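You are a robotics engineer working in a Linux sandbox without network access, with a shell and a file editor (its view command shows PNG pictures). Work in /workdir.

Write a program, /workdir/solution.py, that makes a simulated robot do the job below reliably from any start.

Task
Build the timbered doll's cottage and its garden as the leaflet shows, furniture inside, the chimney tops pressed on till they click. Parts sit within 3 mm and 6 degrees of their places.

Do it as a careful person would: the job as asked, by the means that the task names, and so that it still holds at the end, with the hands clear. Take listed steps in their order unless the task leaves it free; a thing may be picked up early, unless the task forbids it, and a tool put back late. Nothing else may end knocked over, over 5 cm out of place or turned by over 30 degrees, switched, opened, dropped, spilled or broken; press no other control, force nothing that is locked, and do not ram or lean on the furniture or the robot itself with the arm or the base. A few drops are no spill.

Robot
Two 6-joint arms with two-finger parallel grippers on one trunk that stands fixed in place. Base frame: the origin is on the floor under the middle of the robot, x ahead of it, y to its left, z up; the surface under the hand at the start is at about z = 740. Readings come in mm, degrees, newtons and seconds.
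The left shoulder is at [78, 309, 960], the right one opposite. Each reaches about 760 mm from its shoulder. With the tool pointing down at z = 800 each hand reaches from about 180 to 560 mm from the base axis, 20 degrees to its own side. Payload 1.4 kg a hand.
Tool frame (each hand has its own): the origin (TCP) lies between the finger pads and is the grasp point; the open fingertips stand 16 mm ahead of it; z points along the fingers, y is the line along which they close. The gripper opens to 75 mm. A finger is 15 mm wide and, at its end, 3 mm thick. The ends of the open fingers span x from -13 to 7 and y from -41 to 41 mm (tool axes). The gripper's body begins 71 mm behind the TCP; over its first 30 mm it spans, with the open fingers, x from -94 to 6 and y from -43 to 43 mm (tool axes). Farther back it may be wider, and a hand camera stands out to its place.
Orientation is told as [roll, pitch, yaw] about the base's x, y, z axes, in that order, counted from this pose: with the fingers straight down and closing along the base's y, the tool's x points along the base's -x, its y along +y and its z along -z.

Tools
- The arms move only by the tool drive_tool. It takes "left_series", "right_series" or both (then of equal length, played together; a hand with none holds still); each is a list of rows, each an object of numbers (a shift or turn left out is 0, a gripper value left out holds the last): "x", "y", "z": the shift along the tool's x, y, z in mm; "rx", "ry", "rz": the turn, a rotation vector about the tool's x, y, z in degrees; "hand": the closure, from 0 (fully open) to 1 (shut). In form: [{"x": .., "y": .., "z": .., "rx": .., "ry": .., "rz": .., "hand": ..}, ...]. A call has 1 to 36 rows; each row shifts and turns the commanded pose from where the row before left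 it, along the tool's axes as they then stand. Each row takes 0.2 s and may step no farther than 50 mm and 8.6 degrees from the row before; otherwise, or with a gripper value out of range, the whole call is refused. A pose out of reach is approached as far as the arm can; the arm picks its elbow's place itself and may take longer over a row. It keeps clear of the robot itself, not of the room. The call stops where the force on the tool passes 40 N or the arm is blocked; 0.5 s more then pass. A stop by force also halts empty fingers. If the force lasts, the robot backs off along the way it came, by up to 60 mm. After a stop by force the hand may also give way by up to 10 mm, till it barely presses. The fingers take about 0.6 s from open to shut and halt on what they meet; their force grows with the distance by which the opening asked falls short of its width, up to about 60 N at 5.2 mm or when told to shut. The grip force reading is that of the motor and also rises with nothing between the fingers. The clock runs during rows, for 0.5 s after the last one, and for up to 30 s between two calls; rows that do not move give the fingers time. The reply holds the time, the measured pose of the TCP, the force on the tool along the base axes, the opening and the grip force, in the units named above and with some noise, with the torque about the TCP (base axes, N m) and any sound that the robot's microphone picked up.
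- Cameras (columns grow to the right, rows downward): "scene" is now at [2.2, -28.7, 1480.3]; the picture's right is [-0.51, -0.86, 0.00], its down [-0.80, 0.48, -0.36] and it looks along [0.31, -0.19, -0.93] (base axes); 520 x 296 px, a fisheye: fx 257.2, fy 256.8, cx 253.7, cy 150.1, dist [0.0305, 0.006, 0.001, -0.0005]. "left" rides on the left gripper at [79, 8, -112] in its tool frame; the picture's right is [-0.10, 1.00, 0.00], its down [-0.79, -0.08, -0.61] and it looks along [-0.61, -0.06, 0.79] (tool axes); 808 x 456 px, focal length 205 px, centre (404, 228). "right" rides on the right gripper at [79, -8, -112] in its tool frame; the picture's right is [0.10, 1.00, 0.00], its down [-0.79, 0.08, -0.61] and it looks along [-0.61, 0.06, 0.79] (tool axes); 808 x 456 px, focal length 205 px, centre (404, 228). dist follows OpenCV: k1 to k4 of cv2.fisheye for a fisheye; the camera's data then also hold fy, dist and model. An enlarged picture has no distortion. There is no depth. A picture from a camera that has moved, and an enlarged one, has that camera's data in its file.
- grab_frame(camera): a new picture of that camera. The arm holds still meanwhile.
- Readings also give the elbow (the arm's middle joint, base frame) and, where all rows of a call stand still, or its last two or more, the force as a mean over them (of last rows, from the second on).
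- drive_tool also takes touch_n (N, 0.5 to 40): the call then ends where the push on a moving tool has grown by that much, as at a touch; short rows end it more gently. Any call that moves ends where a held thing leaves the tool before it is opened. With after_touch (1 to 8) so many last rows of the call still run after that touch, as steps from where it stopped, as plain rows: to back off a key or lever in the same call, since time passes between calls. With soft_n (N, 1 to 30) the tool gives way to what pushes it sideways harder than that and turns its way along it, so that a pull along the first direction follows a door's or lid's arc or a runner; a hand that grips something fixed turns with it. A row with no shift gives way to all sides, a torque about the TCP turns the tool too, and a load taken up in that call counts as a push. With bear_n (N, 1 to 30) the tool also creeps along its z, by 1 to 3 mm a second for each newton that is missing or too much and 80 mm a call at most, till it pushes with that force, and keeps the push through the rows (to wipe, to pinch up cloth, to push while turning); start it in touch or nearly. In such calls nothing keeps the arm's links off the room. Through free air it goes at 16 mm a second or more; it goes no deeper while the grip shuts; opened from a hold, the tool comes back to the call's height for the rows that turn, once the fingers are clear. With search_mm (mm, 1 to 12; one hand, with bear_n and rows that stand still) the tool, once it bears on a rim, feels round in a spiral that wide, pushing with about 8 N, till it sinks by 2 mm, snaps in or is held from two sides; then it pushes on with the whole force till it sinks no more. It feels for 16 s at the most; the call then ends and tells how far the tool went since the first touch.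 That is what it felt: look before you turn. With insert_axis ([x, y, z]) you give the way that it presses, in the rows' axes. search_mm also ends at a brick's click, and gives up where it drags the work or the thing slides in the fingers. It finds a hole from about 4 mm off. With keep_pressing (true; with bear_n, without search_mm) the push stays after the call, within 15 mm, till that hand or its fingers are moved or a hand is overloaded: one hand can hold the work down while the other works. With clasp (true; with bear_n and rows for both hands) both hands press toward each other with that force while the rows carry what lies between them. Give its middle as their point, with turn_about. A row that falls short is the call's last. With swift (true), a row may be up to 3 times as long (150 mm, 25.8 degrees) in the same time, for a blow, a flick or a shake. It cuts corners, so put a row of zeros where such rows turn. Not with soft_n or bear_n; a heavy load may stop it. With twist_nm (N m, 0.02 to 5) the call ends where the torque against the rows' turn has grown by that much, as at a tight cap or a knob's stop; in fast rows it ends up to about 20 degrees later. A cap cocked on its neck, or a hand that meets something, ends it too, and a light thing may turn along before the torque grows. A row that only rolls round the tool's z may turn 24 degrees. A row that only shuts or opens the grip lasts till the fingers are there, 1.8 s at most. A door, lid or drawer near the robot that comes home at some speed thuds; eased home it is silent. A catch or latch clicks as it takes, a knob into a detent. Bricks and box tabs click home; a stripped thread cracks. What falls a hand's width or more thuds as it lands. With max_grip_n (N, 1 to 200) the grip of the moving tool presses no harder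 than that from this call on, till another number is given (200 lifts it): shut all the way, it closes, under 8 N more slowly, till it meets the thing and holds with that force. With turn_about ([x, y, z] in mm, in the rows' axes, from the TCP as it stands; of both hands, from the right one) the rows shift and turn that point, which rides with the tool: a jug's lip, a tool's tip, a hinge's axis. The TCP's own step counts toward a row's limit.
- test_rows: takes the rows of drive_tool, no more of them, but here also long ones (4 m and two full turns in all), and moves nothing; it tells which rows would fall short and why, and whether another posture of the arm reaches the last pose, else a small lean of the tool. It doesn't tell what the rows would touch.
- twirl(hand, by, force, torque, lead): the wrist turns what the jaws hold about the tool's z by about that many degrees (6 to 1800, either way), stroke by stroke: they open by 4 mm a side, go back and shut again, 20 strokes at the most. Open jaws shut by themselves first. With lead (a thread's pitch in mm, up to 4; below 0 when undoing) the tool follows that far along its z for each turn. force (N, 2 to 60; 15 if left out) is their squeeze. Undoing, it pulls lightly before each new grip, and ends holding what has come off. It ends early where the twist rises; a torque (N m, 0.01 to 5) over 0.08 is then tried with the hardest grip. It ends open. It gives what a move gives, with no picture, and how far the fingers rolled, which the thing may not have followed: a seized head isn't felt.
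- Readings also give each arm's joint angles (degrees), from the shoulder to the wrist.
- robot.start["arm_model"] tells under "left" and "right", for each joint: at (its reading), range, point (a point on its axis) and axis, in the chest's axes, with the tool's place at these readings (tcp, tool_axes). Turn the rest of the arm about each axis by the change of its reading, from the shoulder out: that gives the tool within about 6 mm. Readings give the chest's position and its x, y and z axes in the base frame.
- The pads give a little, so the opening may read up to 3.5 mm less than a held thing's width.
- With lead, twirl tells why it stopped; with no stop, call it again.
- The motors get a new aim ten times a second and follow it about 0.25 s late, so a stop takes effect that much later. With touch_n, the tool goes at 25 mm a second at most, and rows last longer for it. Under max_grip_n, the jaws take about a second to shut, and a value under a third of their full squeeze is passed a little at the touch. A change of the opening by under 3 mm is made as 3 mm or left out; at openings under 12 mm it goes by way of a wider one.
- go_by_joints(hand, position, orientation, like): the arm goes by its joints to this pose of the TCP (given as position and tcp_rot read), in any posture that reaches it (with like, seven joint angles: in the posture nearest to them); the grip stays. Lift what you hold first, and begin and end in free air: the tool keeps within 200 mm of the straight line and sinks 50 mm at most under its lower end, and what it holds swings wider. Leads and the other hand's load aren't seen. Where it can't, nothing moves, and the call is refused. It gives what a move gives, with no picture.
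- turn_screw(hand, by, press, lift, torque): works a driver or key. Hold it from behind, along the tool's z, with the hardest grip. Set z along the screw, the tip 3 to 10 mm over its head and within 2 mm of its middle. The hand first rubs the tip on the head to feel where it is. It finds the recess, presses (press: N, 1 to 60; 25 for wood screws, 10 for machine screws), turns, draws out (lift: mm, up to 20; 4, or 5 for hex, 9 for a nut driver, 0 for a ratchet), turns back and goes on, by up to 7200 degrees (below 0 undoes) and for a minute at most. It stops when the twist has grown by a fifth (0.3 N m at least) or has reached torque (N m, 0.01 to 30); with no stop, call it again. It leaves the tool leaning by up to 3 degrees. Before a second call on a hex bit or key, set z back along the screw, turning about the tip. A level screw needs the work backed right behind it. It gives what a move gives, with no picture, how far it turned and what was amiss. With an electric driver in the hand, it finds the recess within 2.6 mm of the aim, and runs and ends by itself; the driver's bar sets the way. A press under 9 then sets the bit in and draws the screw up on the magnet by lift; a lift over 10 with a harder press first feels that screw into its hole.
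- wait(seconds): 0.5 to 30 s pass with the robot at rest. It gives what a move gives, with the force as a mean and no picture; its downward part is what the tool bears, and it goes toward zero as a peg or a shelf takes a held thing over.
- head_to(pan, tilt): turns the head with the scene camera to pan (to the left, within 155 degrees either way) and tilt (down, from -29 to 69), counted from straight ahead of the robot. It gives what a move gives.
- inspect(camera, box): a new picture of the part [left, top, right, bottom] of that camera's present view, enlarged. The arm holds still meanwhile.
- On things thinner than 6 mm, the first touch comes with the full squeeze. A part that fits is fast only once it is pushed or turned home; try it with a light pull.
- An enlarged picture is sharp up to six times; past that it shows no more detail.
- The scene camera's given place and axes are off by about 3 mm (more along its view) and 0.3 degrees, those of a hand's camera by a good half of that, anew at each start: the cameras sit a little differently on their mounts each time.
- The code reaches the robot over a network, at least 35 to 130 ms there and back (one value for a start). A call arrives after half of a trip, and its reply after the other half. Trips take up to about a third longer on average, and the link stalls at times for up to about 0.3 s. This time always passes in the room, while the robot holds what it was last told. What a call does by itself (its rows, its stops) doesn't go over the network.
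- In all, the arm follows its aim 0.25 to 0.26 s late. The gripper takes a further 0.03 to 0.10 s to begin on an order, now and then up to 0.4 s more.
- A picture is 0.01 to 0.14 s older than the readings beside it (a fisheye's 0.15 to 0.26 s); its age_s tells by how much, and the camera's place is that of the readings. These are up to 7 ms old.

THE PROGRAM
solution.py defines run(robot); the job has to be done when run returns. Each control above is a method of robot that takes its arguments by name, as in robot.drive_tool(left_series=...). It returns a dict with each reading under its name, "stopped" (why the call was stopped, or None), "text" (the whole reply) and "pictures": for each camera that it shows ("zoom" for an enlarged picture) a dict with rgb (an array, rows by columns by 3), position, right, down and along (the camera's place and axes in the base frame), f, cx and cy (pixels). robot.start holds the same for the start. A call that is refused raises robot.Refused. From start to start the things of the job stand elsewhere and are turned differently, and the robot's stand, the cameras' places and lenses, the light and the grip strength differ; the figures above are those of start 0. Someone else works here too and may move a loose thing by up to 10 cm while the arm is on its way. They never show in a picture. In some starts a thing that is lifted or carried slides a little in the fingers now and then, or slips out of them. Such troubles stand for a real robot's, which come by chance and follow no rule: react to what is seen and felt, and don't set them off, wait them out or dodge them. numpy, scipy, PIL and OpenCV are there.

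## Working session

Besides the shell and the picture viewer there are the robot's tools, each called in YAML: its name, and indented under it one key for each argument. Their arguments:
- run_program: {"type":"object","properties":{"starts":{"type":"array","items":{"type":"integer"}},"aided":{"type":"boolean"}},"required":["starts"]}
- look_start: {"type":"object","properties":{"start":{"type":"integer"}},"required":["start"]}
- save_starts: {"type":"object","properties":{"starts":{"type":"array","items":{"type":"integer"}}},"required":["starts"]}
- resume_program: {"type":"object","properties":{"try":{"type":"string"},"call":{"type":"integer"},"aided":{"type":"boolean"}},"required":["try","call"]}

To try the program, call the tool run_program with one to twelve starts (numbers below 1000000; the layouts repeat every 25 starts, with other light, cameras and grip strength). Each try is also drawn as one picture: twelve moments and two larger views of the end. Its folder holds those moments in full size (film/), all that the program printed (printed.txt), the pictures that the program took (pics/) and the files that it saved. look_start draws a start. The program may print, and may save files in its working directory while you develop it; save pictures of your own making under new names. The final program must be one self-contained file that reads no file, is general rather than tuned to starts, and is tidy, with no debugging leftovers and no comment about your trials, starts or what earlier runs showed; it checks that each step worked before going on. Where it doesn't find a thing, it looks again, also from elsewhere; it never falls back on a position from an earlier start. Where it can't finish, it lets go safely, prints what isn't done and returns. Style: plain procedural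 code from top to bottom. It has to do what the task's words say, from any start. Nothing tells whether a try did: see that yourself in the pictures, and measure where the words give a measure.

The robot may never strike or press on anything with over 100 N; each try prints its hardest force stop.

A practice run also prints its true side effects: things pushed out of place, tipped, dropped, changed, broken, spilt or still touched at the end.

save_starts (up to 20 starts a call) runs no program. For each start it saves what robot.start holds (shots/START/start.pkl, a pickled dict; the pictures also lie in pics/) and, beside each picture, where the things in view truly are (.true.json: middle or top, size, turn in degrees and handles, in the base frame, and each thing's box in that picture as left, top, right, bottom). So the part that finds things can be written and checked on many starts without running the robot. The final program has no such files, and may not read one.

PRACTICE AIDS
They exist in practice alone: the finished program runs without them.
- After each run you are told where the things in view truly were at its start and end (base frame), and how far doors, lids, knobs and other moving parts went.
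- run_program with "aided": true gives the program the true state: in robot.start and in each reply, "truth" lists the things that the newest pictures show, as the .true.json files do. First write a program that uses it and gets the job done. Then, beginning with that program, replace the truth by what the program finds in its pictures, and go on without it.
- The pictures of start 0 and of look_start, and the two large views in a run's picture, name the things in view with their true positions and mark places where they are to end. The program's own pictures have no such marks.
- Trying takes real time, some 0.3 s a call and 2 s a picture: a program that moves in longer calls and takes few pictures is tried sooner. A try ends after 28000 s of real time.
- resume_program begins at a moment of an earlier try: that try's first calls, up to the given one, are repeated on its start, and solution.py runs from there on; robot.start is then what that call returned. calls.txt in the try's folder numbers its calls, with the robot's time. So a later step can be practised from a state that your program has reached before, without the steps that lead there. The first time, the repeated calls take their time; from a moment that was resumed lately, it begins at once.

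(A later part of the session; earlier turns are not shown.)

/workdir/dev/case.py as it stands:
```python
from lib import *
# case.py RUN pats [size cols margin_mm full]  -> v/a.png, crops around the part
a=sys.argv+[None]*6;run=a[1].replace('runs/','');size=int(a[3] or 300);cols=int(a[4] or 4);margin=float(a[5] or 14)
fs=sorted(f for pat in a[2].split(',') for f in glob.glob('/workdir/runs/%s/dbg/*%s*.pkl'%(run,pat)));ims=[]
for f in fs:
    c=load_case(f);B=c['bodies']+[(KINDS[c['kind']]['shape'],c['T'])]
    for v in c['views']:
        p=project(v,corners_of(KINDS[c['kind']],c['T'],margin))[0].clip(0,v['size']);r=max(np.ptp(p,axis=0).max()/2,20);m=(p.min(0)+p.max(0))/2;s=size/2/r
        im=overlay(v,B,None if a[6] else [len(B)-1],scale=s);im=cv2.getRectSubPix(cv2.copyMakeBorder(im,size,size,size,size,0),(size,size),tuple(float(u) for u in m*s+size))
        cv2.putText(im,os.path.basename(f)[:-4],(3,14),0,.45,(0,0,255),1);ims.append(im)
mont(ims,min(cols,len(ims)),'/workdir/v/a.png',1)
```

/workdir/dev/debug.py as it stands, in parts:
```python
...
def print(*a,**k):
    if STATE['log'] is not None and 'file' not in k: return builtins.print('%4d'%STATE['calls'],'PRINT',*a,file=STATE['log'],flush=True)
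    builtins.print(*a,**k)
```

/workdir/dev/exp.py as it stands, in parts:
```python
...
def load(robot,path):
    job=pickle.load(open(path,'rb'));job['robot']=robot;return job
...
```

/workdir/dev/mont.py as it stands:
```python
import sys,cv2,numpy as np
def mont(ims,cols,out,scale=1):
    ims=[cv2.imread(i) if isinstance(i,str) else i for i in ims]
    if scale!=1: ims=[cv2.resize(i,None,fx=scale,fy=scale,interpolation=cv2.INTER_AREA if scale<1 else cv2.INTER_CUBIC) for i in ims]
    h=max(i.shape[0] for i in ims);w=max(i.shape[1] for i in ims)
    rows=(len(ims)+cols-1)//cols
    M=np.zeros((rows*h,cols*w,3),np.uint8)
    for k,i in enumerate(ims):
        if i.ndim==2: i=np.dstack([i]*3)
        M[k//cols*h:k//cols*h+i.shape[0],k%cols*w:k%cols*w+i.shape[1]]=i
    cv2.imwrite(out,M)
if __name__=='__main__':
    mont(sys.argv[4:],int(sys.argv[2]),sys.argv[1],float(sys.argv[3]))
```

```bash
cd /workdir && awk '/SAVED gable/{n++} n>=2' runs/044_start6/log.txt | sed -n 71,135p | cut -c1-170; ls runs/044_start6/dbg | tr '\n' ' ' | tail -c 1200; python3 dev/case.py 044_start6 0646,0706,0773 600 2 120 1
```

```text
 680    hover 0.61 4.11
 681    hover 0.28 -0.41
 683    held 0.61 ['0.82', '0.94'] [-0.55 -0.14 -0.87] [-0.05 -0.09  0.09] sd [0.15 0.17 0.21]
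 683    bearer 0.42 [-1.53  2.89 -1.22] [-0.84 -0.61 -0.17]
 683    aligned 0.95 -1.25
 684    lowered to 6 errors 1.46 2.75 [ 0.2 -0.3  3. ]
 686    held 0.63 ['0.83', '0.95'] [0.31 0.14 0.5 ] [ 0.18  0.22 -0.05] sd [0.15 0.17 0.21]
 686    bearer 0.36 [-1.73  2.81 -1.2 ] [-0.86 -0.61 -0.22]
 686    entered 1.67 3.29
 687    hover 1.39 -4.40
 688    hover 0.85 0.93
 689    hover 0.25 -0.39
 691    held 0.64 ['0.81', '0.94'] [ 0.5  -1.01 -0.39] [-0.17 -0.21 -0.07] sd [0.15 0.17 0.21]
 691    bearer 0.43 [-1.58  3.07 -1.09] [-0.93 -0.66 -0.08]
 691    aligned 1.38 -0.67
 692    hover 1.35 2.27
 693    hover 1.74 2.54
 694    hover 0.84 1.10
 695    hover 1.08 2.27
 696    hover 1.68 2.46
 697    hover 2.17 5.46
 699    held 0.59 ['0.82', '0.96'] [0.13 0.35 0.45] [-0.06 -0.1   0.03] sd [0.15 0.17 0.21]
 699    bearer 0.55 [-0.34  3.78  0.87] [-0.91 -0.28 -0.3 ]
 699    aligned 1.16 4.33
 700    lowered to 6 errors 1.12 0.21 [-2.1 -1.2  3.8]
 702    held 0.62 ['0.82', '0.94'] [-0.39  0.84  0.22] [0.28 0.28 0.01] sd [0.15 0.17 0.21]
 702    bearer 0.29 [-0.34  3.57  0.74] [-0.87 -0.41 -0.36]
 702    entered 1.93 0.74
 707    placed 0.71 off 1.59 angle 1.38 [-0.18  5.29  0.4 ]
 708 SAVED roof clock 1308 real 1105 cpu 252
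 715        1593 q 0.99 shown 1.88 found 0.84 [-102.47 -376.67    0.36] [0. 0. 1.] 17
 715        1593 q 0.99 shown 1.88 found 0.84 [-102.47 -376.68    0.35] [0. 0. 1.] 17
 715        1587 q 0.98 shown 1.89 found 0.79 [-102.48 -376.67    0.34] [0. 0. 1.] 17
 715    examined chimney 2 (np.float64(2.937780119089546), np.float64(0.2228658218943734))
 715 chimney take right w34.0 tilt 30 lean 0 total 1.7 at [-102. -377.    0.] then goal tilt 30 lean 0 cost 0.3 sunk 8.6
 720    last look 0.69 [ 0.58 -0.12 -0.48] [-0.38  0.56 -0.1 ]
 722    close_on [3.98 0.09 0.8 ] [-0.2   0.02 -0.43]
 723    close_on [ 1.9  -0.24  0.36] [-0.36 -0.2   0.03]
 724    close_on [ 1.38 -0.41  0.61] [-0.2  -0.36 -0.07]
 725    grip 33.0 34 58.2
 726 chimney goal  tilt 30 lean 0 cost 0.3 sunk 8.6
 726 SAVED held clock 1344 real 1124 cpu 258
 733    held 0.61 ['0.52', '0.95'] [ 0.4  -0.02  0.37] [-0.08 -0.13 -0.29] sd [0.16 0.17 0.15]
 733    bearer 0.71 [-0.25  5.02  0.71] [ 0.25 -0.03  0.01]
 734    hover 1.23 -0.30
 735    hover 0.71 -1.48
 736    hover 1.20 -4.26
 737    hover 0.42 -0.17
 739    held 0.60 ['0.46', '1.00'] [ 0.49  0.01 -0.1 ] [0.33 0.04 0.23] sd [0.16 0.18 0.15]
 739    bearer 0.59 [-0.13  5.04  0.77] [ 0.1  -0.08 -0.02]
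 739    aligned 0.47 -0.40
 740    lowered to 8 errors 0.73 -1.29 [-1.8  0.1  4.1]
 742    held 0.53 ['0.57', '1.00'] [-0.19 -0.41  0.41] [-0.09  0.48  0.13] sd [0.17 0.19 0.18]
 742    bearer 0.65 [0.17 4.85 0.52] [-0.17 -0.21 -0.18]
 742    entered 0.38 -0.74
 743    lowered to 8.6 errors 0.62 -1.06 [1.8 1.  6.3]
 748    placed 0.67 off 0.56 angle 0.98 [0.1  5.42 0.4 ]
 749 SAVED chimney clock 1381 real 1153 cpu 263
 756        746 q 2.02 shown 1.89 found 0.75 [-192.41 -102.16    5.69] [-0.17  0.98  0.04] 14
 756        713 q 1.93 shown 1.95 found 0.63 [-188.71 -116.73    6.31] [-0.17 -0.98 -0.04] 14
 756        747 q 2.03 shown 1.89 found 0.71 [-192.4  -102.16    5.68] [-0.1   0.99  0.04] 14
 756    examined pot 2 (np.float64(0.5470186623131014), np.float64(0.16642315070392866))
 756 pot take right w12.0 tilt 28 lean 0 total 9.1 at [-192. -102.    6.] then goal tilt 59 lean 0 cost 4.4 sunk 7
 761    last look 0.66 [0.07 0.06 0.02] [ 0.11  0.04 -0.13]
 763    close_on [-0.07  1.38  0.48] [-0.29 -0.24  0.34]
kl 0583_gable_held.pkl 0587_gable_held.pkl 0590_gable_held.pkl 0595_gable_placed.pkl 0603_roof_examined.pkl 0608_roof_take.pkl 0616_roof_held.pkl 0628_roof_examined.pkl 0633_roof_take.pkl 0646_roof_held.pkl 0651_roof_held.pkl 0656_roof_held.pkl 0660_roof_held.pkl 0663_roof_held.pkl 0667_roof_held.pkl 0670_roof_held.pkl 0676_roof_held.pkl 0679_roof_held.pkl 0683_roof_held.pkl 0686_roof_held.pkl 0691_roof_held.pkl 0699_roof_held.pkl 0702_roof_held.pkl 0707_roof_placed.pkl 0715_chimney_examined.pkl 0720_chimney_take.pkl 0733_chimney_held.pkl 0739_chimney_held.pkl 0742_chimney_held.pkl 0748_chimney_placed.pkl 0756_pot_examined.pkl 0761_pot_take.pkl 0773_pot_held.pkl 0781_pot_held.pkl 0785_pot_held.pkl 0790_pot_held.pkl 0795_pot_placed.pkl 0819_pot_placed.pkl 0826_pot_examined.pkl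 0832_pot_take.pkl 0845_pot_held.pkl 0850_pot_held.pkl 0853_pot_held.pkl 0858_pot_placed.pkl 0866_pot_examined.pkl 0869_pot_found.pkl 0876_pot_examined.pkl 0880_pot_examined.pkl 0884_pot_examined.pkl 0888_pot_examined.pkl 0892_pot_examined.pkl 0898_pot_examined.pkl 0903_pot_take.pkl 0915_pot_held.pkl 0925_pot_held.pkl 0931_pot_held.pkl 0934_pot_held.pkl 0939_pot_placed.pkl 0962_pot_placed.pkl 0967_pot_take.pkl 
```

View /workdir/v/a.png

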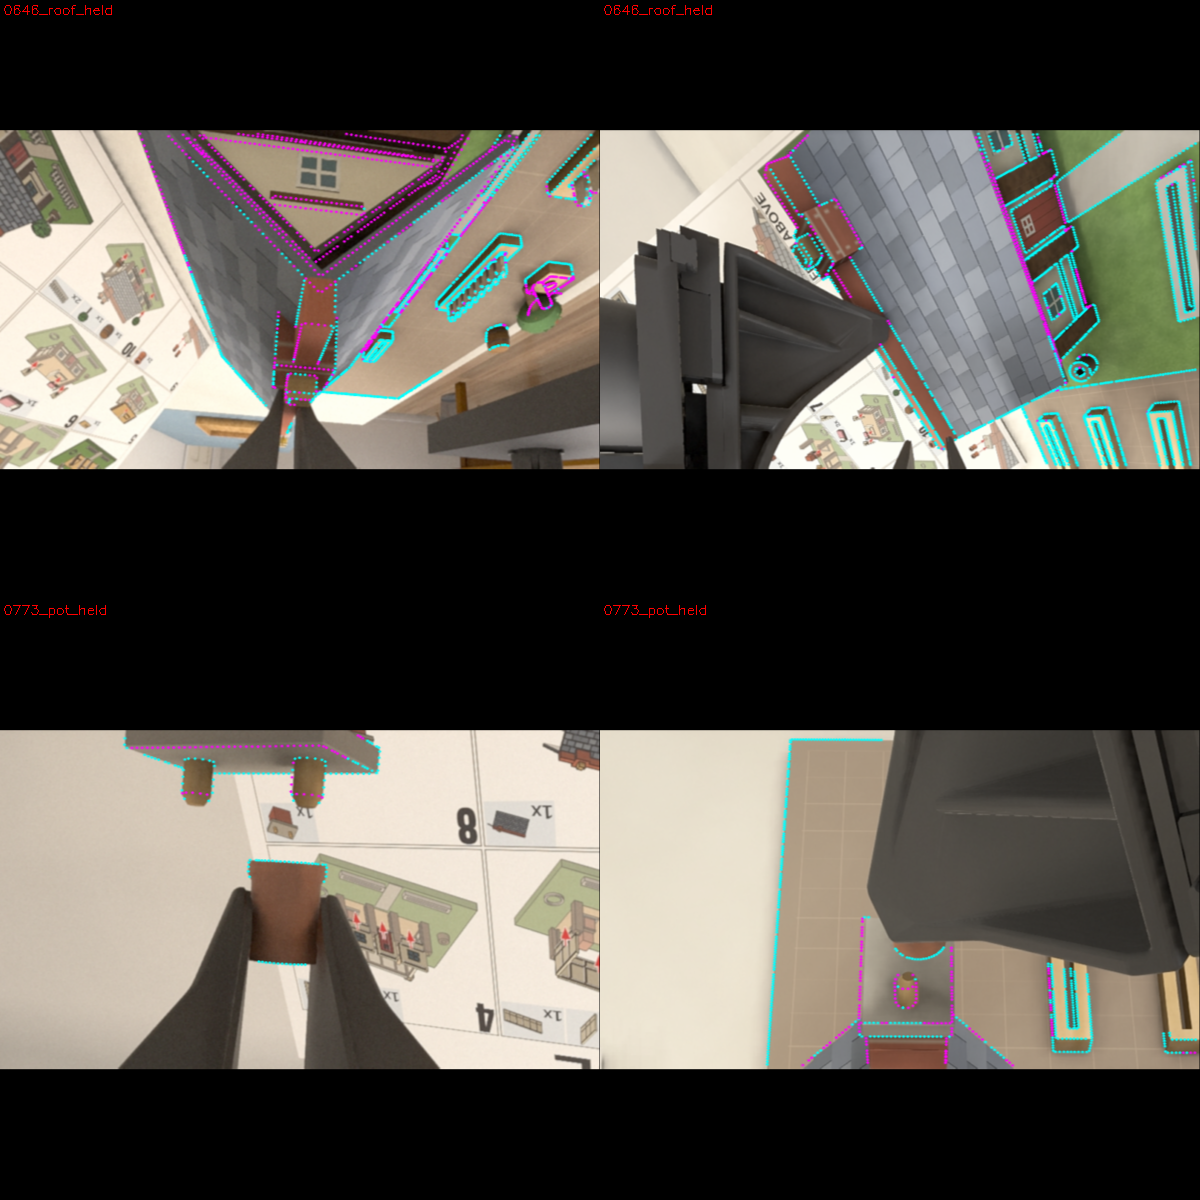

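```bash
cd /workdir && for x in "034_start10 973 975" "034_start10 1175 1176" "034_start3 773 777" "034_start3 797 799" "034_start5 716 718" "044_start6 812 815" "044_start15 922 925" "044_start1 793 796" "038_start1 1109 1111"; do set -- $x; echo "== $1"; awk -v a=$2 -v b=$3 '$1>=a && $1<=b && $2!="LOOK"' runs/$1/moves.txt | sed 's/  */ /g' | cut -c1-230; done
```

```text
== 034_start10
973 1782.7 left 3 [-15.48 -37.42 172.85] q [ 53.23 49.16 81.89 -26.69 140.32 13.38] lag [-12.55 13.94 -64.73] F [-0.6 1.3 8. ] w 10.4
974 1783.8 left 3 [-15.04 -37.88 169.84] q [ 53.26 49.69 82.32 -28.49 140.54 13.4 ] lag [-23.31 24.91 -98.97] F [-2.1 1.4 12.7] w 10.4
975 1785.5 left 3 [-13.37 -36.55 175.12] q [ 53.27 49.71 82.7 -31. 141.69 13.29] lag [ -37.06 36.27 -139.96] F [-1.4 1.6 1.2] w 10.4
== 034_start10
1175 2040.9 left 3 [-15.57 -37.38 171.18] q [ 53.23 49.72 83.53 -31.82 140.67 11.22] lag [-10.98 15.61 -62.71] F [-0.8 1.4 7.8] w 10.4
1176 2042.6 left 3 [-14.85 -37.68 176.09] q [ 53.25 49.63 84.68 -35.8 141.01 11.08] lag [ -21.37 26.38 -104.96] F [0.5 0.6 0.6] w 10.4
== 034_start3
773 1384.7 right 3 [-10. -35.96 173.69] q [ 51.4 33.21 110.9 -38.69 139.82 11.99] lag [-17.56 -14.18 -56.23] F [-0.9 -0.9 8.4] w 10.5
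774 1385.9 right 3 [ -9.31 -35.88 171.56] q [ 51.33 33.78 111.11 -40.11 140.02 11.7 ] lag [-28.84 -23.1 -83.34] F [-0.6 -0.5 12.2] w 10.5
775 1387.1 right 3 [-10.13 -34.92 168.71] q [ 51.58 34.35 111.49 -41.61 140.16 11.4 ] lag [ -39.2 -35.67 -108.45] F [-3.4 -2.5 15.9] w 10.5
776 1388.8 right 3 [ -9.15 -36.43 175.96] q [ 51.61 34.21 112.4 -45.4 141.21 11.29] lag [ -53.08 -46.83 -142.32] F [-0.4 -0.4 1. ] w 10.5
777 1390.6 right 6 [-10.57 -34.34 206.38] q [ 51.44 29.58 111.2 -39.71 140.09 11.31] lag [ 1.01 -1.86 21.38] F [ 0.1 1. -0.2] w 10.5
== 034_start3
797 1410.6 right 3 [-10.56 -36.77 173.7 ] q [ 51.19 33.2 111.12 -39.1 139.99 11.19] lag [-11.75 -18.33 -50.87] F [-1.4 -0.5 7.7] w 10.5
798 1411.8 right 3 [-10.69 -36.02 171.48] q [ 51.2 33.67 111.82 -41.29 139.72 11.08] lag [-21.49 -28.31 -77.83] F [-0.3 0.5 9.9] w 10.5
799 1413.5 right 3 [ -9.78 -35.47 177.31] q [ 51.21 33.69 112.79 -45.21 140.07 11.1 ] lag [ -33.7 -39.31 -111.61] F [-0.5 -0.4 1.8] w 10.5
== 034_start5
716 1330.0 right 3 [-14.27 -52.56 175.85] q [ 45.08 9.74 145.41 -49.18 147.77 17.19] lag [-13.64 -9.1 -35.72] F [-0.2 -1.1 6.7] w 10.6
717 1331.2 right 3 [-13.98 -52.13 173.98] q [ 45.15 10.5 145.65 -50.71 147.91 16.72] lag [-22.46 -15.11 -53.29] F [-0.1 -0.5 11. ] w 10.6
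718 1332.4 right 3 [-15.13 -52.89 171.15] q [ 45.09 10.73 146.09 -51.1 147.71 16.9 ] lag [-31.14 -20.86 -69.1 ] F [ 0.2 0. 12.7] w 10.6
== 044_start6
812 1480.4 right 3 [ -7.66 -17.5 153.06] q [33.38 43.96 62.88 46.6 82.41 -4.12] dq [-1.33 5.86 4.57 8.95 4.23 -0.89] lag [-44.96 -57.66 -75.27] F [ 2. 5. 17.6] w 0.0
813 1481.6 right 3 [ -7.81 -17.83 152.34] q [33.38 43.99 62.98 46.59 82.48 -4.18] dq [-1.33 6.9 5.17 9.61 4.31 -0.85] lag [-52.24 -62.41 -85.07] F [-2.5 3.2 18.3] w 0.0
814 1482.8 right 3 [ -9.44 -18.64 149.94] q [33.41 44. 63.39 46.59 82.49 -4.12] dq [-1.35 7.96 5.46 10.25 4.45 -0.94] lag [-58.19 -66.94 -92.83] F [-1.5 2.8 21.5] w 0.0
815 1483.9 right 3 [ -9.53 -18.85 148.14] q [33.4 44.21 63.39 46.59 82.49 -4.19] dq [-1.34 8.83 6.16 10.89 4.6 -0.9 ] lag [ -65.93 -72.18 -100.74] F [-1.7 2.5 23.4] w 0.0
== 044_start15
922 1670.7 right 3 [ -0.16 -40.67 146.24] q [ 21.42 46.38 61.48 46.08 68.89 -32.49] dq [-1.13 5.37 4.12 9.75 3.67 0.19] lag [-57.29 -43.6 -72.57] F [ 0.2 3.6 12.6] w 0.0
923 1671.9 right 3 [ -0.33 -40.2 144.84] q [ 21.51 46.4 61.76 45.76 69.01 -32.5 ] dq [-1.22 6.44 4.55 10.75 4.22 0.16] lag [-65.27 -49.17 -82.58] F [ 2.1 3.6 15.6] w 0.0
924 1673.0 right 3 [ -1.35 -40.97 142.7 ] q [ 21.52 46.57 61.79 46. 69.17 -32.51] dq [-1.24 7.36 5.23 11.19 4.72 0.14] lag [-72.66 -53.61 -91.38] F [-1.2 3.8 19.6] w 0.0
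925 1674.7 right 3 [ 10.21 -30.62 143.66] q [ 21.76 46.95 62.19 41.62 67.99 -32.48] dq [-1.47 8.08 5.55 16.26 6.57 0.08] lag [ -92.97 -69.53 -102.68] F [1.2 1.8 1.4] w 0.0
== 044_start1
793 1503.9 left 3 [ -0.61 -36.36 186.56] q [ 31.13 42.04 57.58 44.96 86.2 -23.32] dq [-0.12 7.32 4.04 7.12 -0.66 0.87] lag [-46.42 26.24 -96.65] F [-1.5 0.6 19. ] w 0.0
794 1505.2 left 3 [ -1.14 -36.32 185.23] q [ 31.06 42.22 57.59 45.07 86.13 -23.31] dq [-0.05 8.29 4.81 7.95 -0.67 1. ] lag [ -54.98 30.43 -108.37] F [-4.9 1.9 20.3] w 0.0
795 1506.3 left 3 [ -2.08 -35.98 180.81] q [ 31.1 42.75 57.43 45.39 86.21 -23.2 ] dq [-0.09 8.91 5.75 8.57 -0.84 1.03] lag [ -63.3 35.29 -117.02] F [-4.1 2.4 22.3] w 0.0
796 1508.2 left 3 [ -2.17 -11.13 163.56] q [ 29.9 44.06 58.21 47.48 90.49 -23.7 ] dq [ 1.12 8.75 5.73 7.41 -5.2 1.67] lag [ -74.47 13.34 -110.13] F [-0.9 1.6 6.3] w 0.0
== 038_start1
1109 2068.3 left 3 [ -2.95 -37.55 185.17] q [29.23 43.84 54.52 46.71 84.79 -4.59] dq [-0.06 7.99 5.2 7.58 1.32 -0.12] lag [ -51.7 33.96 -106.97] F [-4.7 1.6 21.2] w 0.0
1110 2069.5 left 3 [ -3.56 -37.08 182.88] q [29.27 43.92 54.82 46.62 84.82 -4.58] dq [-0.11 9.05 5.66 8.57 1.45 -0.15] lag [ -59.41 39.18 -117.5 ] F [-4.1 1.8 23.4] w 0.0
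1111 2070.7 left 3 [ -4.76 -35.82 175.84] q [29.18 44.66 54.83 47. 84.82 -4.6 ] dq [-0.01 9.47 6.41 9.08 1.61 -0.15] lag [ -67.21 43.04 -122.4 ] F [-3.5 2.4 24.6] w 0.0
```

```bash
cd /workdir && cat src/c_see.py | sed -n 95,240p; sed -n 1,135p src/g_look.py
```

```text
        thinning = min(1, 2 * most / (np.minimum(share, 1).sum() + 1))
        cell = pitch * max(1 / thinning, share.mean() if len(share) else 0)
        chosen = form["lot"][keep] < share * thinning
        keep, run = keep[chosen], unit(run[chosen])
        found.append((np.full(len(keep), index), np.round(pixel[keep] / cell), form["at"][keep], pixel[keep], depth[keep],
                      np.c_[-run[:, 1], run[:, 0]]))
    body, cell, at, pixel, depth, normal = (np.concatenate(column) for column in zip(*found))
    n = len(body)
    met, colour, facing = cast(bodies + view["masks"], origin, rays(view, np.r_[pixel, pixel - normal, pixel + normal]))
    _, before, after = lit(colour, facing[:, 2:]).reshape(3, n, 3)
    masked = (before[:, 0] < 0) | (after[:, 0] < 0)
    keep = np.flatnonzero((met[:n] > depth - 0.15) & (np.linalg.norm(after - before, axis=1) > 14) & ~masked)
    # Edges that fall together in the picture count once.
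    keep = keep[np.unique(np.c_[body, cell][keep], axis=0, return_index=True)[1]]
    return {"body": body[keep], "at": at[keep], "normal": normal[keep], "before": before[keep], "after": after[keep]}


def edge_points(edges, bodies):
    points = np.zeros_like(edges["at"])
    for index in np.unique(edges["body"]):
        mine = edges["body"] == index
        points[mine] = apply(bodies[index][1], edges["at"][mine])
    return points


def edge_response(view, edges, pixel, reach):
    """How steep the picture is at whole pixels along each edge's normal, and how much it looks like that edge."""
    steps = np.arange(-reach - 2, reach + 3)
    profile = sample(view, pixel[:, None] + steps[None, :, None] * edges["normal"][:, None]) / view["gain"]
    slope = np.linalg.norm(profile[:, 3:-1] - profile[:, 1:-3], axis=2)
    logs = np.log(profile + 20)
    before, after = logs[:, :-4] - np.log(edges["before"] + 20)[:, None], logs[:, 4:] - np.log(edges["after"] + 20)[:, None]
    fainter = (after - before) * np.sign((edges["before"] - edges["after"]).sum(1))[:, None, None]
    miss = colour_miss(before, 1.2, 0.6, 0.28) + colour_miss(after, 1.2, 0.6, 0.28) + colour_miss(fainter, 1.0, 0.5, 0.22)
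    strength = (slope / (0.15 * np.linalg.norm(edges["after"] - edges["before"], axis=1)[:, None] + 6)) ** 2
    return slope, strength / (1 + strength) * 1.6 / (1 + miss)


def colour_miss(ratio, darker, brighter, hue_scale):
    """The squared size of a logarithmic colour ratio, with shade forgiven more than hue."""
    shade = ratio.mean(-1)
    return (shade / np.where(shade < 0, darker, brighter)) ** 2 + ((ratio - shade[..., None]) ** 2).sum(-1) / hue_scale ** 2


def edge_matches(view, edges, pixel, reach):
    """For each edge point the three best places along its normal, and their quality."""
    slope, quality = edge_response(view, edges, pixel, reach + 1)
    left, middle, right = slope[:, :-2], slope[:, 1:-1], slope[:, 2:]
    quality = np.where((middle >= left) & (middle > right), quality[:, 1:-1], 0)
    offset = np.arange(-reach, reach + 1) + 0.5 * (left - right) / np.minimum(left - 2 * middle + right, -1e-6)
    light = edges["after"].sum(1), edges["before"].sum(1)
    offset += BLOOM * ((light[0] - light[1]) / (light[0] + light[1]))[:, None]
    best = np.argsort(-quality, axis=1)[:, :3]
    return np.take_along_axis(offset, best, 1), np.take_along_axis(quality, best, 1)


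def edge_gradient(view, points, normal):
    """How far an edge point moves along its normal in the picture, per millimetre in space."""
    local = apply(inverse(view["T"]), points)
    g = np.c_[normal, -(normal * local[:, :2]).sum(1) / local[:, 2]] * (view["f"] / local[:, 2:])
    return g @ view["T"][:3, :3].T


def pick_matches(offset, quality, moved, sigma):
    """The residual and weight of the match that best suits the present fit."""
    residual = offset - moved[:, None]
    weight = np.where(quality > 0.12, quality, 0) / (1 + (residual / sigma) ** 2) ** 2
    best = weight.argmax(1)[:, None]
    return np.take_along_axis(residual, best, 1)[:, 0], np.take_along_axis(weight, best, 1)[:, 0]


def spread(mm, degrees):
    """The covariance of a pose from its standard deviations."""
    return np.diag(np.r_[np.broadcast_to(mm, 3), np.radians(np.broadcast_to(degrees, 3))] ** 2.0)


def best_shift(view, edges, pixel, reach):
    """The shift of all edge points in the picture that most of them agree with."""
    quality = edge_response(view, edges, pixel, reach)[1]
    grid = np.mgrid[-reach:reach + 1, -reach:reach + 1].reshape(2, -1).T
    grid = grid[np.linalg.norm(grid, axis=1) <= reach]
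    heading = np.round(np.arctan2(edges["normal"][:, 1], edges["normal"][:, 0]) * 12 / np.pi).astype(int) % 24
    votes = np.zeros(len(grid))
    for h in np.unique(heading):
        mine = heading == h
        at = grid @ unit(edges["normal"][mine].mean(0))
        votes += np.interp(at, np.arange(-reach, reach + 1), quality[mine].sum(0)) / mine.sum() ** 0.25
    return grid[votes.argmax()]


def view_slack(view, point):
    """How far what one view tells of a pose may be off, however sharp it is: most of all along its line of sight."""
    sight = point - view["T"][:3, 3]
    slack = spread(0.15, 0.2)
    slack[:3, :3] += np.outer(sight, sight) * 0.005 ** 2
    return slack


def fit(views, bodies, wanted, T, cov, camera=False, reaches=(5, 3, 2), search=0, most=900):
    """Refines the pose T, of the wanted bodies or of the camera, so that their edges meet those seen.

    Returns the pose, its covariance and the share of the edges that were found.
    """
    prior, information = T, np.linalg.inv(cov)
    bodies, views = list(bodies), list(views)
    for stage, reach in enumerate(([search] if search else []) + list(reaches)):
        if camera:
            views = [dict(view, T=T) for view in views]
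        else:
            for index in wanted:
                bodies[index] = (bodies[index][0], T)
        groups = []
        for view in views:
            edges = visible_edges(view, bodies, wanted, 3.0, most)
            if len(edges["at"]) < 6:
                continue
            points = edge_points(edges, bodies)
            pixel = project(view, points)[0]
            g = edge_gradient(view, points, edges["normal"])
            J = np.c_[g, np.cross(points - T[:3, 3], g)] * (-1 if camera else 1)
            slack = view_slack(view, T[:3, 3]) * (len(views) > 1)
            if search and stage == 0:
                offset = edges["normal"] @ best_shift(view, edges, pixel, reach)
                groups.append((J, np.tile(offset[:, None], 3), np.full((len(J), 3), 0.2), slack))
            else:
                groups.append((J, *edge_matches(view, edges, pixel, reach), slack))
        if not groups:
            return prior, cov, 0.0
        away, twists = twist_between(prior, T), np.zeros((len(groups), 6))
        for sigma in np.geomspace(reach * 0.9, max(0.7, reach * 0.3), 6):
            told, met = [], []
            for (J, offset, quality, slack), own in zip(groups, twists):
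                residual, weight = pick_matches(offset, quality, J @ own, sigma)
                weighted = J.T * weight / (1.5 * max(1.0, sigma)) ** 2
                damping = np.linalg.inv(np.eye(6) + weighted @ J @ slack)
                told.append((damping @ weighted @ J, damping @ weighted @ (residual + J @ own), slack))
                met.append((weight > 0.08) & (np.abs(residual) < 1.2))
            normal_matrix = information + sum(A for A, _, _ in told)
            twist = np.linalg.solve(normal_matrix, sum(b for _, b, _ in told) - information @ away)
            twists = [twist + slack @ (b - A @ twist) for A, b, slack in told]
        T = nudged(T, twist)
    return T, np.linalg.inv(normal_matrix), float(np.concatenate(met).mean())


# ---------------------------------------------------------------------------
# Looking
# ---------------------------------------------------------------------------

UNSEEN = [(shape([block(TABLE_FRONT, 135, -500, 500, 0, 85, MASK)], 999), np.eye(4))]  # where parts not yet found may be


def scenery(job, without=()):
    """The kit as far as it is known; the fixed bodies come first."""
    return FIXED + part_bodies(job, without)


def robot_masks(job, hands=HANDS):
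    return [body for hand in hands for body in arm_bodies(job["arms"][hand])] + [(TRUNK_MASK, inverse(job["kit"]))]


def set_gain(view, bodies):
    """Estimates the picture's brightness and colour cast from the known bodies in it."""
    pixels = np.mgrid[5:view["size"][0]:18, 5:view["size"][1]:18].reshape(2, -1).T.astype(float)
    depth, colour, normal = cast(bodies + view["masks"], view["T"][:3, 3], rays(view, pixels))
    known = np.isfinite(depth) & (colour[:, 0] > 0)
    if known.sum() > 20:
        view["gain"] = np.median(sample(view, pixels[known]) / lit(colour, normal[:, 2:])[known], axis=0).clip(0.15, 4)


def zoom_box(pixels, size, least):
    """A box of the picture around pixels, shaped like least and no smaller."""
    pixels = np.clip(pixels, 0, size)
    half = np.minimum(np.array(least) / 2 * max(1.0, (np.ptp(pixels, axis=0) / least).max()), size / 2)
    middle = np.clip((pixels.min(0) + pixels.max(0)) / 2, half, size - half)
    return [int(v) for v in np.r_[middle - half, middle + half]]


def hand_picture(job, hand, points=None):
    """A view from a hand's camera, enlarged around points if there are any, as the arm's model places it."""
    arm = job["arms"][hand]
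    T = camera_model(arm, arm["q"], arm["errors"])[0]
    if points is None:
        return make_view(job["robot"].grab_frame(camera=hand)["pictures"][hand], T, robot_masks(job))
    wide = dict(arm["lens"], T=T)
    box = zoom_box(project(wide, points)[0], wide["size"], wide["size"] / 6)
    return make_view(job["robot"].inspect(camera=hand, box=box)["pictures"]["zoom"], T, robot_masks(job))


def look(job, hand, points=None):
    """Takes a view with a hand's camera and places it by the fixed or built-in things in it, which teaches the arm's model.

    From a new place, a whole view goes before an enlarged one.
    """
    arm, whole = job["arms"][hand], points is None
    if whole:
        arm["looked"] = arm["q"]
    elif np.linalg.norm((arm["q"] - arm["looked"]) * LEVERS) > 70:
        look(job, hand)
    view, bodies = hand_picture(job, hand, points), scenery(job)
    H = camera_model(arm, arm["q"], arm["errors"])[1]
    cov = H @ arm["doubt"] @ H.T + MODEL_NOISE
    set_gain(view, bodies)
    blur = view["f"] * (np.sqrt(np.trace(cov[:3, :3])) / 250 + np.sqrt(np.trace(cov[3:, 3:])))
    fits = []
    for search in (int(min(40, 2 * blur)) if blur > 5 else 0, 30)[:1 + whole]:
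        if not fits or fits[0][2] < 0.7:
            fits.append(fit([view], bodies, range(len(FIXED)), view["T"], cov + spread(3, 1), True, (8, 5, 3, 2)[not search:], search))
    T, sure, view["found"] = max(fits, key=lambda result: result[2])
    trusted, built = whole, sum(part["done"] for part in job["parts"])
    if view["found"] <= 0.6 and built:
        fits += [fit([view], bodies, range(len(FIXED) + built), view["T"], cov + spread(2, 0.2), True, (8, 5, 3, 2), search)
                 for search in (0, 30)]
        trusted, (T, sure, view["found"]) = True, max(fits, key=lambda result: result[2])
    DEBUG_look(hand, view, T, sure)
    if view["found"] > 0.55:
        learn_arm(arm, T, sure + MODEL_NOISE, trusted and view["found"] > 0.7)
        expected = camera_model(arm, arm["q"], arm["errors"])[0]
        view["T"] = nudged(T, sure @ np.linalg.solve(sure + H @ arm["doubt"] @ H.T + MODEL_NOISE, twist_between(T, expected)))
        set_gain(view, bodies)
    return view


def fisheye_pixels(picture, points):
    local = apply(inverse(camera_pose(picture)), points)
    radius = np.hypot(local[..., 0], local[..., 1]) + 1e-9
    angle = np.arctan2(radius, local[..., 2])
    bent = angle * (1 + sum(k * angle ** (2 * n + 2) for n, k in enumerate(picture["dist"])))
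    return [picture["cx"], picture["cy"]] + local[..., :2] * (bent / radius)[..., None] * [picture["f"], picture["fy"]]


def scene_picture(job, points):
    """An enlarged view of points from the head's camera."""
    wide = job["overview"]
    pixels = fisheye_pixels(wide, apply(job["kit"] @ inverse(job["eye"]), points))
    box = zoom_box(pixels, np.array(np.shape(wide["rgb"])[1::-1]), (86, 86))
    picture = job["robot"].inspect(camera="scene", box=box)["pictures"]["zoom"]
    view = make_view(picture, job["eye"] @ inverse(job["kit"]) @ camera_pose(picture), [])
    set_gain(view, scenery(job))
    return view


def box_corners(low, high):
    return np.array([(x, y, z) for x in (low[0], high[0]) for y in (low[1], high[1]) for z in (low[2], high[2])], float)


def find_kit(job, pan):
    """Finds the lawn, and by it the kit's frame; tells whether that is sure."""
    robot = job["robot"]
    note_reply(job, robot.head_to(pan=pan, tilt=60))
    job["overview"] = wide = robot.grab_frame(camera="scene")["pictures"]["scene"]
    grid = np.stack(np.meshgrid(np.arange(150, 900, 3.0), np.arange(-500, 500, 3.0), [762.0], indexing="ij"), -1)[:, :, 0]
    plan = cv2.remap(np.asarray(wide["rgb"], np.float32), fisheye_pixels(wide, grid).astype(np.float32), None, cv2.INTER_LINEAR)
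    green = np.log(plan[..., 1] + 10) - np.log(plan[..., [0, 2]] + 10).mean(-1)
    lawn = (green > np.median(green) + 0.2).astype(np.float32)
    score = 2 * cv2.boxFilter(lawn, -1, (83, 57), normalize=False) - cv2.boxFilter(lawn, -1, (95, 69), normalize=False)
    job["kit"] = pose(grid[np.unravel_index(score.argmax(), score.shape)] + [28, 0, -LAWN_Z])
    view = scene_picture(job, box_corners((-200, -180, 0), (70, 180, 70)))
    T, _, found = fit([view], FIXED, range(len(FIXED)), view["T"], spread(15, 1.5), True, (8, 5, 3, 2), 20)
    job["kit"] = job["kit"] @ view["T"] @ inverse(T)
    for arm in job["arms"].values():
        arm["kit"] = inverse(job["kit"])
    DEBUG("kit %.2f" % found, job["kit"][:3, 3])
    return found > 0.4


def view_candidates(arm, target):
    """Tool poses from which the hand's camera sees target above its fingers, and the camera's places."""
    azimuth, elevation, distance, roll = (a.ravel() for a in np.meshgrid(
        np.arange(0, 360, 15), (25, 40, 55, 70, 85), (170, 230, 300, 380), np.arange(0, 360, 30)))
    frames = Rotation.from_euler("ZYZ", np.c_[azimuth, 90 + elevation, roll], degrees=True).as_matrix()
    places = target - frames[:, :, 2] * distance[:, None]
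    tools = []
    for raised in (-14, -30):
        cameras = np.tile(np.eye(4), (len(frames), 1, 1))
        cameras[:, :3, :3], cameras[:, :3, 3] = frames @ turn(X, raised), places
        tools.append(cameras @ inverse(mount_of(arm)))
    return np.concatenate(tools), np.tile(places, (2, 1))
```

```bash
cd /workdir && cat > dev/t.py <<'E'
from lib import *
for s,c in((1,689),(4,780),(6,749),(11,None),(14,None),(15,851)):
    fs=sorted(glob.glob('/workdir/runs/044_start%d/job*.pkl'%s),key=lambda f:int(f.split('job')[1][:-4]))
    f=fs[-1] if c is None else '/workdir/runs/044_start%d/job%d.pkl'%(s,c)
    job=pickle.load(open(f,'rb'))
    for h,a in job['arms'].items():
        print(s,h[0],'sag',np.round(a['errors'][SAG]*100,1),'sd',np.round(np.sqrt(np.diag(a['doubt'])[SAG])*100,1),'bl',a['errors'][BACKLASH])
print(job['arms']['left']['range'])
E
python3 dev/t.py; sed -n 1,200p src/e_route.py
```

```text
1 l sag [ 0.   4.2 -9.1 36.2 94.7 -0. ] sd [1.  0.3 1.9 2.8 5.3 1. ] bl [0.18 0.07 0.03 0.02 0.04 0.04]
1 r sag [ 0.   4.8  2.6 31.3 80.4 -0. ] sd [1.  0.5 1.3 2.5 5.6 1. ] bl [ 0.14  0.04  0.01 -0.    0.09  0.08]
4 l sag [ 0.   4.2  3.  34.5 81.  -0. ] sd [1.  0.3 1.3 2.4 4.9 1. ] bl [0.15 0.04 0.01 0.   0.03 0.02]
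4 r sag [ 0.   3.5  3.8 36.9 68.4  0. ] sd [1.  0.4 1.  1.9 5.7 1. ] bl [ 0.13  0.03  0.   -0.01  0.06  0.03]
6 l sag [ 0.   4.9  0.  35.  78.7  0. ] sd [1.  0.3 1.3 2.4 4.5 1. ] bl [ 0.15  0.04  0.02 -0.    0.03  0.02]
6 r sag [ 0.   4.2  2.1 39.  61.2  0. ] sd [1.  0.3 1.  2.2 5.3 1. ] bl [ 0.15  0.04  0.03 -0.01  0.06  0.05]
11 l sag [ 0.   4.2  5.9 23.4 62.5  0. ] sd [1.  0.3 1.1 1.9 4.3 1. ] bl [ 0.16  0.02  0.   -0.    0.04  0.02]
11 r sag [ 0.   3.8  1.7 35.  60.1 -0. ] sd [1.  0.3 0.9 1.6 3.5 1. ] bl [ 0.14  0.04  0.02 -0.01  0.03  0.02]
14 l sag [ 0.   3.4  4.3 42.7 78.5  0. ] sd [1.  0.3 0.8 1.7 4.9 1. ] bl [ 0.14  0.04 -0.01 -0.    0.06  0.06]
14 r sag [ 0.   4.1  2.8 46.4 64.6  0. ] sd [1.  0.3 0.6 1.4 3.7 1. ] bl [ 0.14  0.03  0.01 -0.02  0.08  0.03]
15 l sag [ 0.   4.5  4.8 26.9 36.   0. ] sd [1.  0.3 1.1 2.  4.4 1. ] bl [ 0.15  0.03  0.01 -0.    0.07  0.04]
15 r sag [ 0.   4.3 -1.1 34.  63.3 -0. ] sd [1.  0.3 1.2 2.1 4.7 1. ] bl [ 0.16  0.04  0.02 -0.    0.04  0.05]
[[-148.  173.]
 [ -88.  118.]
 [   2.  175.]
 [ -88.   88.]
 [   2.  178.]
 [-118.  118.]]


# ---------------------------------------------------------------------------
# Grips, and routes from where a part is to where it belongs
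# ---------------------------------------------------------------------------

GROUND_CORNER, GROUND_SIZE = np.array([-400, -650]), np.array([600, 1300])  # of the height map, in cells of 1 mm
MARGINS, MARGIN_COSTS = (1, 2, 4, 7), np.array([np.inf, 3.0, 1.2, 0.4, 0.0])
LEANS = sorted(range(-27, 28, 3), key=abs)  # of the pads, where the arm cannot reach otherwise
BACK_OFF, STAND_OFF = 35.0, 65.0  # how far a hand waits from a part that lies, and from one in the other hand
TABLE_COST, HANDOVER_COST = 6.0, 8.0


def backed(tool, distance):
    return tool @ pose(-distance * Z)


def ground_under(bodies, ground):
    """A height map with bodies added."""
    ground = ground.copy()
    for form, T in bodies:
        corners = apply(T, form["points"])[:, :2] - GROUND_CORNER
        (x0, y0), (x1, y1) = np.clip([corners.min(0), corners.max(0) + 1], 0, GROUND_SIZE).astype(int)
        spots = np.mgrid[x0:x1, y0:y1, :1].reshape(3, -1).T + np.r_[GROUND_CORNER + 0.5, 0]
        tops = 1e5 * (1 - cast([(form, T)], 1e5 * Z, spots - 1e5 * Z)[0])
        ground[x0:x1, y0:y1] = np.maximum(ground[x0:x1, y0:y1], tops.reshape(x1 - x0, y1 - y0))
    return ground


def ground_of(job, without=()):
    if "ground" not in job:
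        job["ground"] = ground_under(FIXED + [(LEAFLET, np.eye(4)), (TRUNK, job["arms"]["left"]["kit"])],
                                     np.full(GROUND_SIZE, TABLE_Z, np.float32))
    return ground_under(part_bodies(job, list(without) + [part for part in job["parts"] if part["hand"]]), job["ground"])


def cells_of(points):
    """Where points lie in a flattened height map."""
    x, y = (np.clip(points[..., k] - GROUND_CORNER[k], 0, GROUND_SIZE[k] - 1).astype(np.int32) for k in (0, 1))
    return x * np.int32(GROUND_SIZE[1]) + y


def widened(ground):
    """The height map grown by each of the margins."""
    return [cv2.dilate(ground, cv2.getStructuringElement(cv2.MORPH_ELLIPSE, (2 * r + 1, 2 * r + 1))).ravel() + 0.7 * r - 0.4
            for r in MARGINS]


def spread_out(poses, points):
    """Points, alike or each pose's own, as all the poses place them."""
    poses = poses.astype(np.float32)
    return points.astype(np.float32) @ np.swapaxes(poses[..., :3, :3], -1, -2) + poses[..., None, :3, 3]


def hand_distance(points, width, slack):
    """How far points in the tool's frame are from a hand that closes to width from slack a side wider."""
    x, y, z = points[..., 0], np.abs(points[..., 1]) - width / 2, points[..., 2]
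    heights, rears, thicks = np.array(FINGER)[::-1].T
    finger = np.maximum.reduce([z - 16, x - FINGER_FRONT, 0.7 * (np.interp(z, heights, rears) - x),
                                y - slack - np.interp(z, heights, thicks), 5 * (0.9 - y)])
    palm = np.maximum.reduce([z + 56, np.abs(points[..., 1]) - 50, -102 - x, x - 108, np.minimum(x - 12, z + 96)])
    return np.minimum(finger, palm)


def grips_of(kind):
    """All ways to take a kind of part: the tool's poses in its frame, the widths, the costs and the pads' middles."""
    if "grips" in kind:
        return kind["grips"]
    planes, grips, dice = kind["shape"]["planes"], [], np.random.default_rng(0)
    heights, rears, _ = np.array(FINGER)[::-1].T
    for rank, (axis, bounds) in enumerate(kind["faces"]):
        normal, extent = np.eye(3)[axis], np.ptp(bounds, axis=1)
        width, narrow = extent[axis], np.delete(extent, axis).min() < 14
        ticks = [[b.mean()] if k == axis else np.arange(b[0] + 0.75, b[1], 1.5) for k, b in enumerate(bounds)]
        face = np.stack(np.meshgrid(*ticks), -1).reshape(-1, 3)
        for side in (1, -1):
            surface = face + side * normal * (width / 2 - 0.2)
            face = face[(surface @ planes[..., :3].transpose(0, 2, 1) + planes[:, None, :, 3]).max(2).min(0) < 0.8]
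        pitch = np.clip(extent / 8, 3, 12)
        spots = np.unique(np.round((face - bounds.mean(1)) / pitch), axis=0) * pitch + bounds.mean(1)
        for angle in range(0, 360, 10) if kind["turns"] or axis < 2 else (0,):
            for side in (1, -1):
                z = turn(normal, angle) @ np.roll(normal, 1)
                R = np.column_stack([np.cross(side * normal, z), side * normal, z])
                tips = np.concatenate([spots - ahead * z for ahead in ((9, 12, 14.5) if narrow else (9,))])
                x, _, depth = np.moveaxis((face - tips[:, None]) @ R, -1, 0)
                inset = np.minimum.reduce([16 - depth, depth + 17, FINGER_FRONT - x, 0.7 * (x - np.interp(depth, heights, rears))])
                weight = np.clip(inset / 4, 0, 1)
                keep = (weight.sum(1) > 1) & (depth.min(1) > -45)
                weight, tips, swallowed = weight[keep], tips[keep], -depth[keep].min(1)
                area = weight.sum(1)
                pad = weight @ face / area[:, None]
                span = weight @ (face ** 2).sum(1) / area - (pad ** 2).sum(1)
                cost = (12 / (span + 1) + 8 / (area + 1) + np.linalg.norm((pad - kind["middle"])[:, :2], axis=1) / 18
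                        + np.maximum(0, swallowed - 5) / 40)
                G = np.tile(pose(R=R), (len(tips), 1, 1))
                G[:, :3, 3] = tips
                room = hand_distance((kind["skin"] - tips[:, None]) @ R, width, 6).min(1, initial=9)
                cost = cost + np.clip((3 - room) / 1.5, 0, None) ** 2
                keep = np.flatnonzero((room > 0.9) & (cost < 14))
                keep = keep[np.argsort(cost[keep] + dice.random(len(keep)))[:7 if z[2] > 0.2 else 12 if rank and kind["turns"] else 45]]
                grips.append((G[keep], np.full(len(keep), width), cost[keep], pad[keep]))
    kind["grips"] = dict(zip(("G", "width", "cost", "pad"), (np.concatenate(column) for column in zip(*grips))))
    return kind["grips"]


def variants(kind, T):
    """The poses that put a part where T does."""
    return np.array([T @ flat_pose(0, 0, 0, angle) for angle in kind["turns"] or range(0, 360, 15)])


def leaned(tools, pads, degrees):
    """Tool poses turned about the pads, so that the line they close along is out of level."""
    R = Rotation.from_rotvec(unit(np.cross(tools[:, :3, 1], Z)) * np.radians(degrees)).as_matrix()
    tools = tools.copy()
    tools[:, :3, :3], tools[:, :3, 3] = R @ tools[:, :3, :3], pads + np.einsum("ijk,ik->ij", R, tools[:, :3, 3] - pads)
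    return tools


def reach_costs(arm, tools, rise):
    """What speaks against tool poses for the arm itself, which also has to rise and back off from them."""
    cost = np.full(len(tools), np.inf)
    k = np.flatnonzero((tools[:, 2, 2] < 0.2) & (np.abs(tools[:, 2, 1]) < 0.55) & ((tools[:, 2] @ HAND_CORNERS.T).min(1) > TABLE_Z))
    cost[k] = (np.arccos(np.clip(-tools[k, 2, 2], -1, 1)) / 0.9) ** 2 + 4 * tools[k, 2, 1] ** 2
    for before, after in ((0, 0), (rise, 0), (0, -BACK_OFF)):
        cost[k] += rough_joints(arm, pose(before * Z) @ tools[k] @ pose(after * Z))[1] / 3
        k = k[np.isfinite(cost[k])]
    return cost


def trunk_room(aims, widths):
    """How far hands at reckoned poses are from the robot's platform and the feet of its arms, up to 50."""
    room, near = np.full(len(aims), 50.0), np.flatnonzero((aims[:, 0, 3] < 400) & (aims[:, 2, 3] < 1150))
    for some in np.array_split(near, len(near) // 300 + 1):
        x, y, z = np.moveaxis(spread_out(aims[some], HAND_HULL + HULL_OPENS * widths[some, None, None]), -1, 0)
        for beside, above in ((x - 160, np.maximum(z - 842, 785 - z)), (np.hypot(x - 60, np.abs(y) - 300) - 48, z - 985)):
            apart = np.where((beside > 0) & (above > 0), np.hypot(beside, above), np.maximum(beside, above))
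            room[some] = np.minimum(room[some], apart.min(1))
    return room


def trunk_costs(arm, tools, widths):
    """What speaks against tool poses that the robot will hardly let its hand take, or come to."""
    rooms = [trunk_room(reckoned(arm, rough_joints(arm, backed(tools, back))[0] + SHOULDER_FRICTION), widths + 12) + back / 8
             for back in (0, BACK_OFF)]
    return np.where(np.minimum(*rooms) > 2, np.clip((15 - np.minimum(*rooms)) / 3.5, 0, None) ** 2, np.inf)


def room_costs(tools, widths, grounds):
    """What speaks against tool poses in a height map's surroundings."""
    level = np.zeros(len(tools), int)
    k = np.arange(len(tools))
    for points, least in ((PALM_SWEEP, len(MARGINS)), (FINGER_SWEEP, 1)):
        local = points if least > 1 else points + np.sign(points[:, 1:2]) * widths[k, None, None] / 2 * Y
        placed = spread_out(tools[k], local)
        cells, level[:] = cells_of(placed), 0
        level[k] = least - 1 + sum((placed[..., 2] > ground[cells]).all(1) for ground in grounds[least - 1:])
        k = np.flatnonzero(level >= least)
    return MARGIN_COSTS[level]


def stances(arm, grips, poses, rise, grounds=None, leans=(0,)):
    """For each grip the least cost of holding a part at one of the poses, which pose that is, and the lean."""
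    tools = (poses[None] @ grips["G"][:, None]).reshape(-1, 4, 4)
    pads = spread_out(poses, grips["pad"]).transpose(1, 0, 2).reshape(-1, 3)
    widths, cost, lean = np.repeat(grips["width"], len(poses)), np.full(len(tools), np.inf), np.zeros(len(tools))
    for degrees in leans:
        k = np.flatnonzero(np.isinf(cost) & (tools[:, 2, 2] < 0.2) & (np.abs(tools[:, 2, 1]) < (0.1 if degrees else 1)))
        if len(k):
            tried = leaned(tools[k], pads[k], degrees)
            cost[k], lean[k] = reach_costs(arm, tried, rise) + (degrees != 0) * (2 + (degrees / 8) ** 2), degrees
            tools[k] = np.where(np.isfinite(cost[k])[:, None, None], tried, tools[k])
    if grounds is not None:
        k = np.flatnonzero(np.isfinite(cost))
        for some in np.array_split(k, len(k) // 500 + 1):
            cost[some] += room_costs(tools[some], widths[some], grounds)
        k = np.flatnonzero(np.isfinite(cost))
        if len(k):
            cost[k] += trunk_costs(arm, tools[k], widths[k])
    which = cost.reshape(-1, len(poses)).argmin(1)
    best = np.arange(len(which)) * len(poses) + which
    return {"cost": cost[best], "T": poses[which], "lean": lean[best], "tool": tools[best]}


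def goal_stances(job, part, arm, grips, grounds):
    """Stances at a part's goal. A panel may be let go part way down its grooves, or leaning in their mouths."""
    kind, depth, best = KINDS[part["kind"]], part["depth"], None
    ways = [(depth, LEANS[:1], 0), (25, LEANS[:1], 1.5), (8, LEANS[1:], 1.5)][:3 if depth > 25 else 1]
    for sunk, leans, extra in ways:
        if best is None or (best["cost"] + grips["cost"]).min() > extra + 2:
            way = stances(arm, grips, variants(kind, shifted(goal_of(job, part), (depth - sunk) * Z)), sunk + 16, grounds, leans)
            blind = 4 * np.clip(way["tool"][:, 2, :3] @ arm["mount"][:3, 2] + 0.35, 0, None)
            way.update(cost=way["cost"] + extra + blind + bad_luck(part, arm["hand"], way["tool"]), sunk=np.full(len(blind), sunk))
            if best is not None:
                kept = best["cost"] <= way["cost"]
                for name in way:
                    way[name][kept] = best[name][kept]
            best = way
    return best
```

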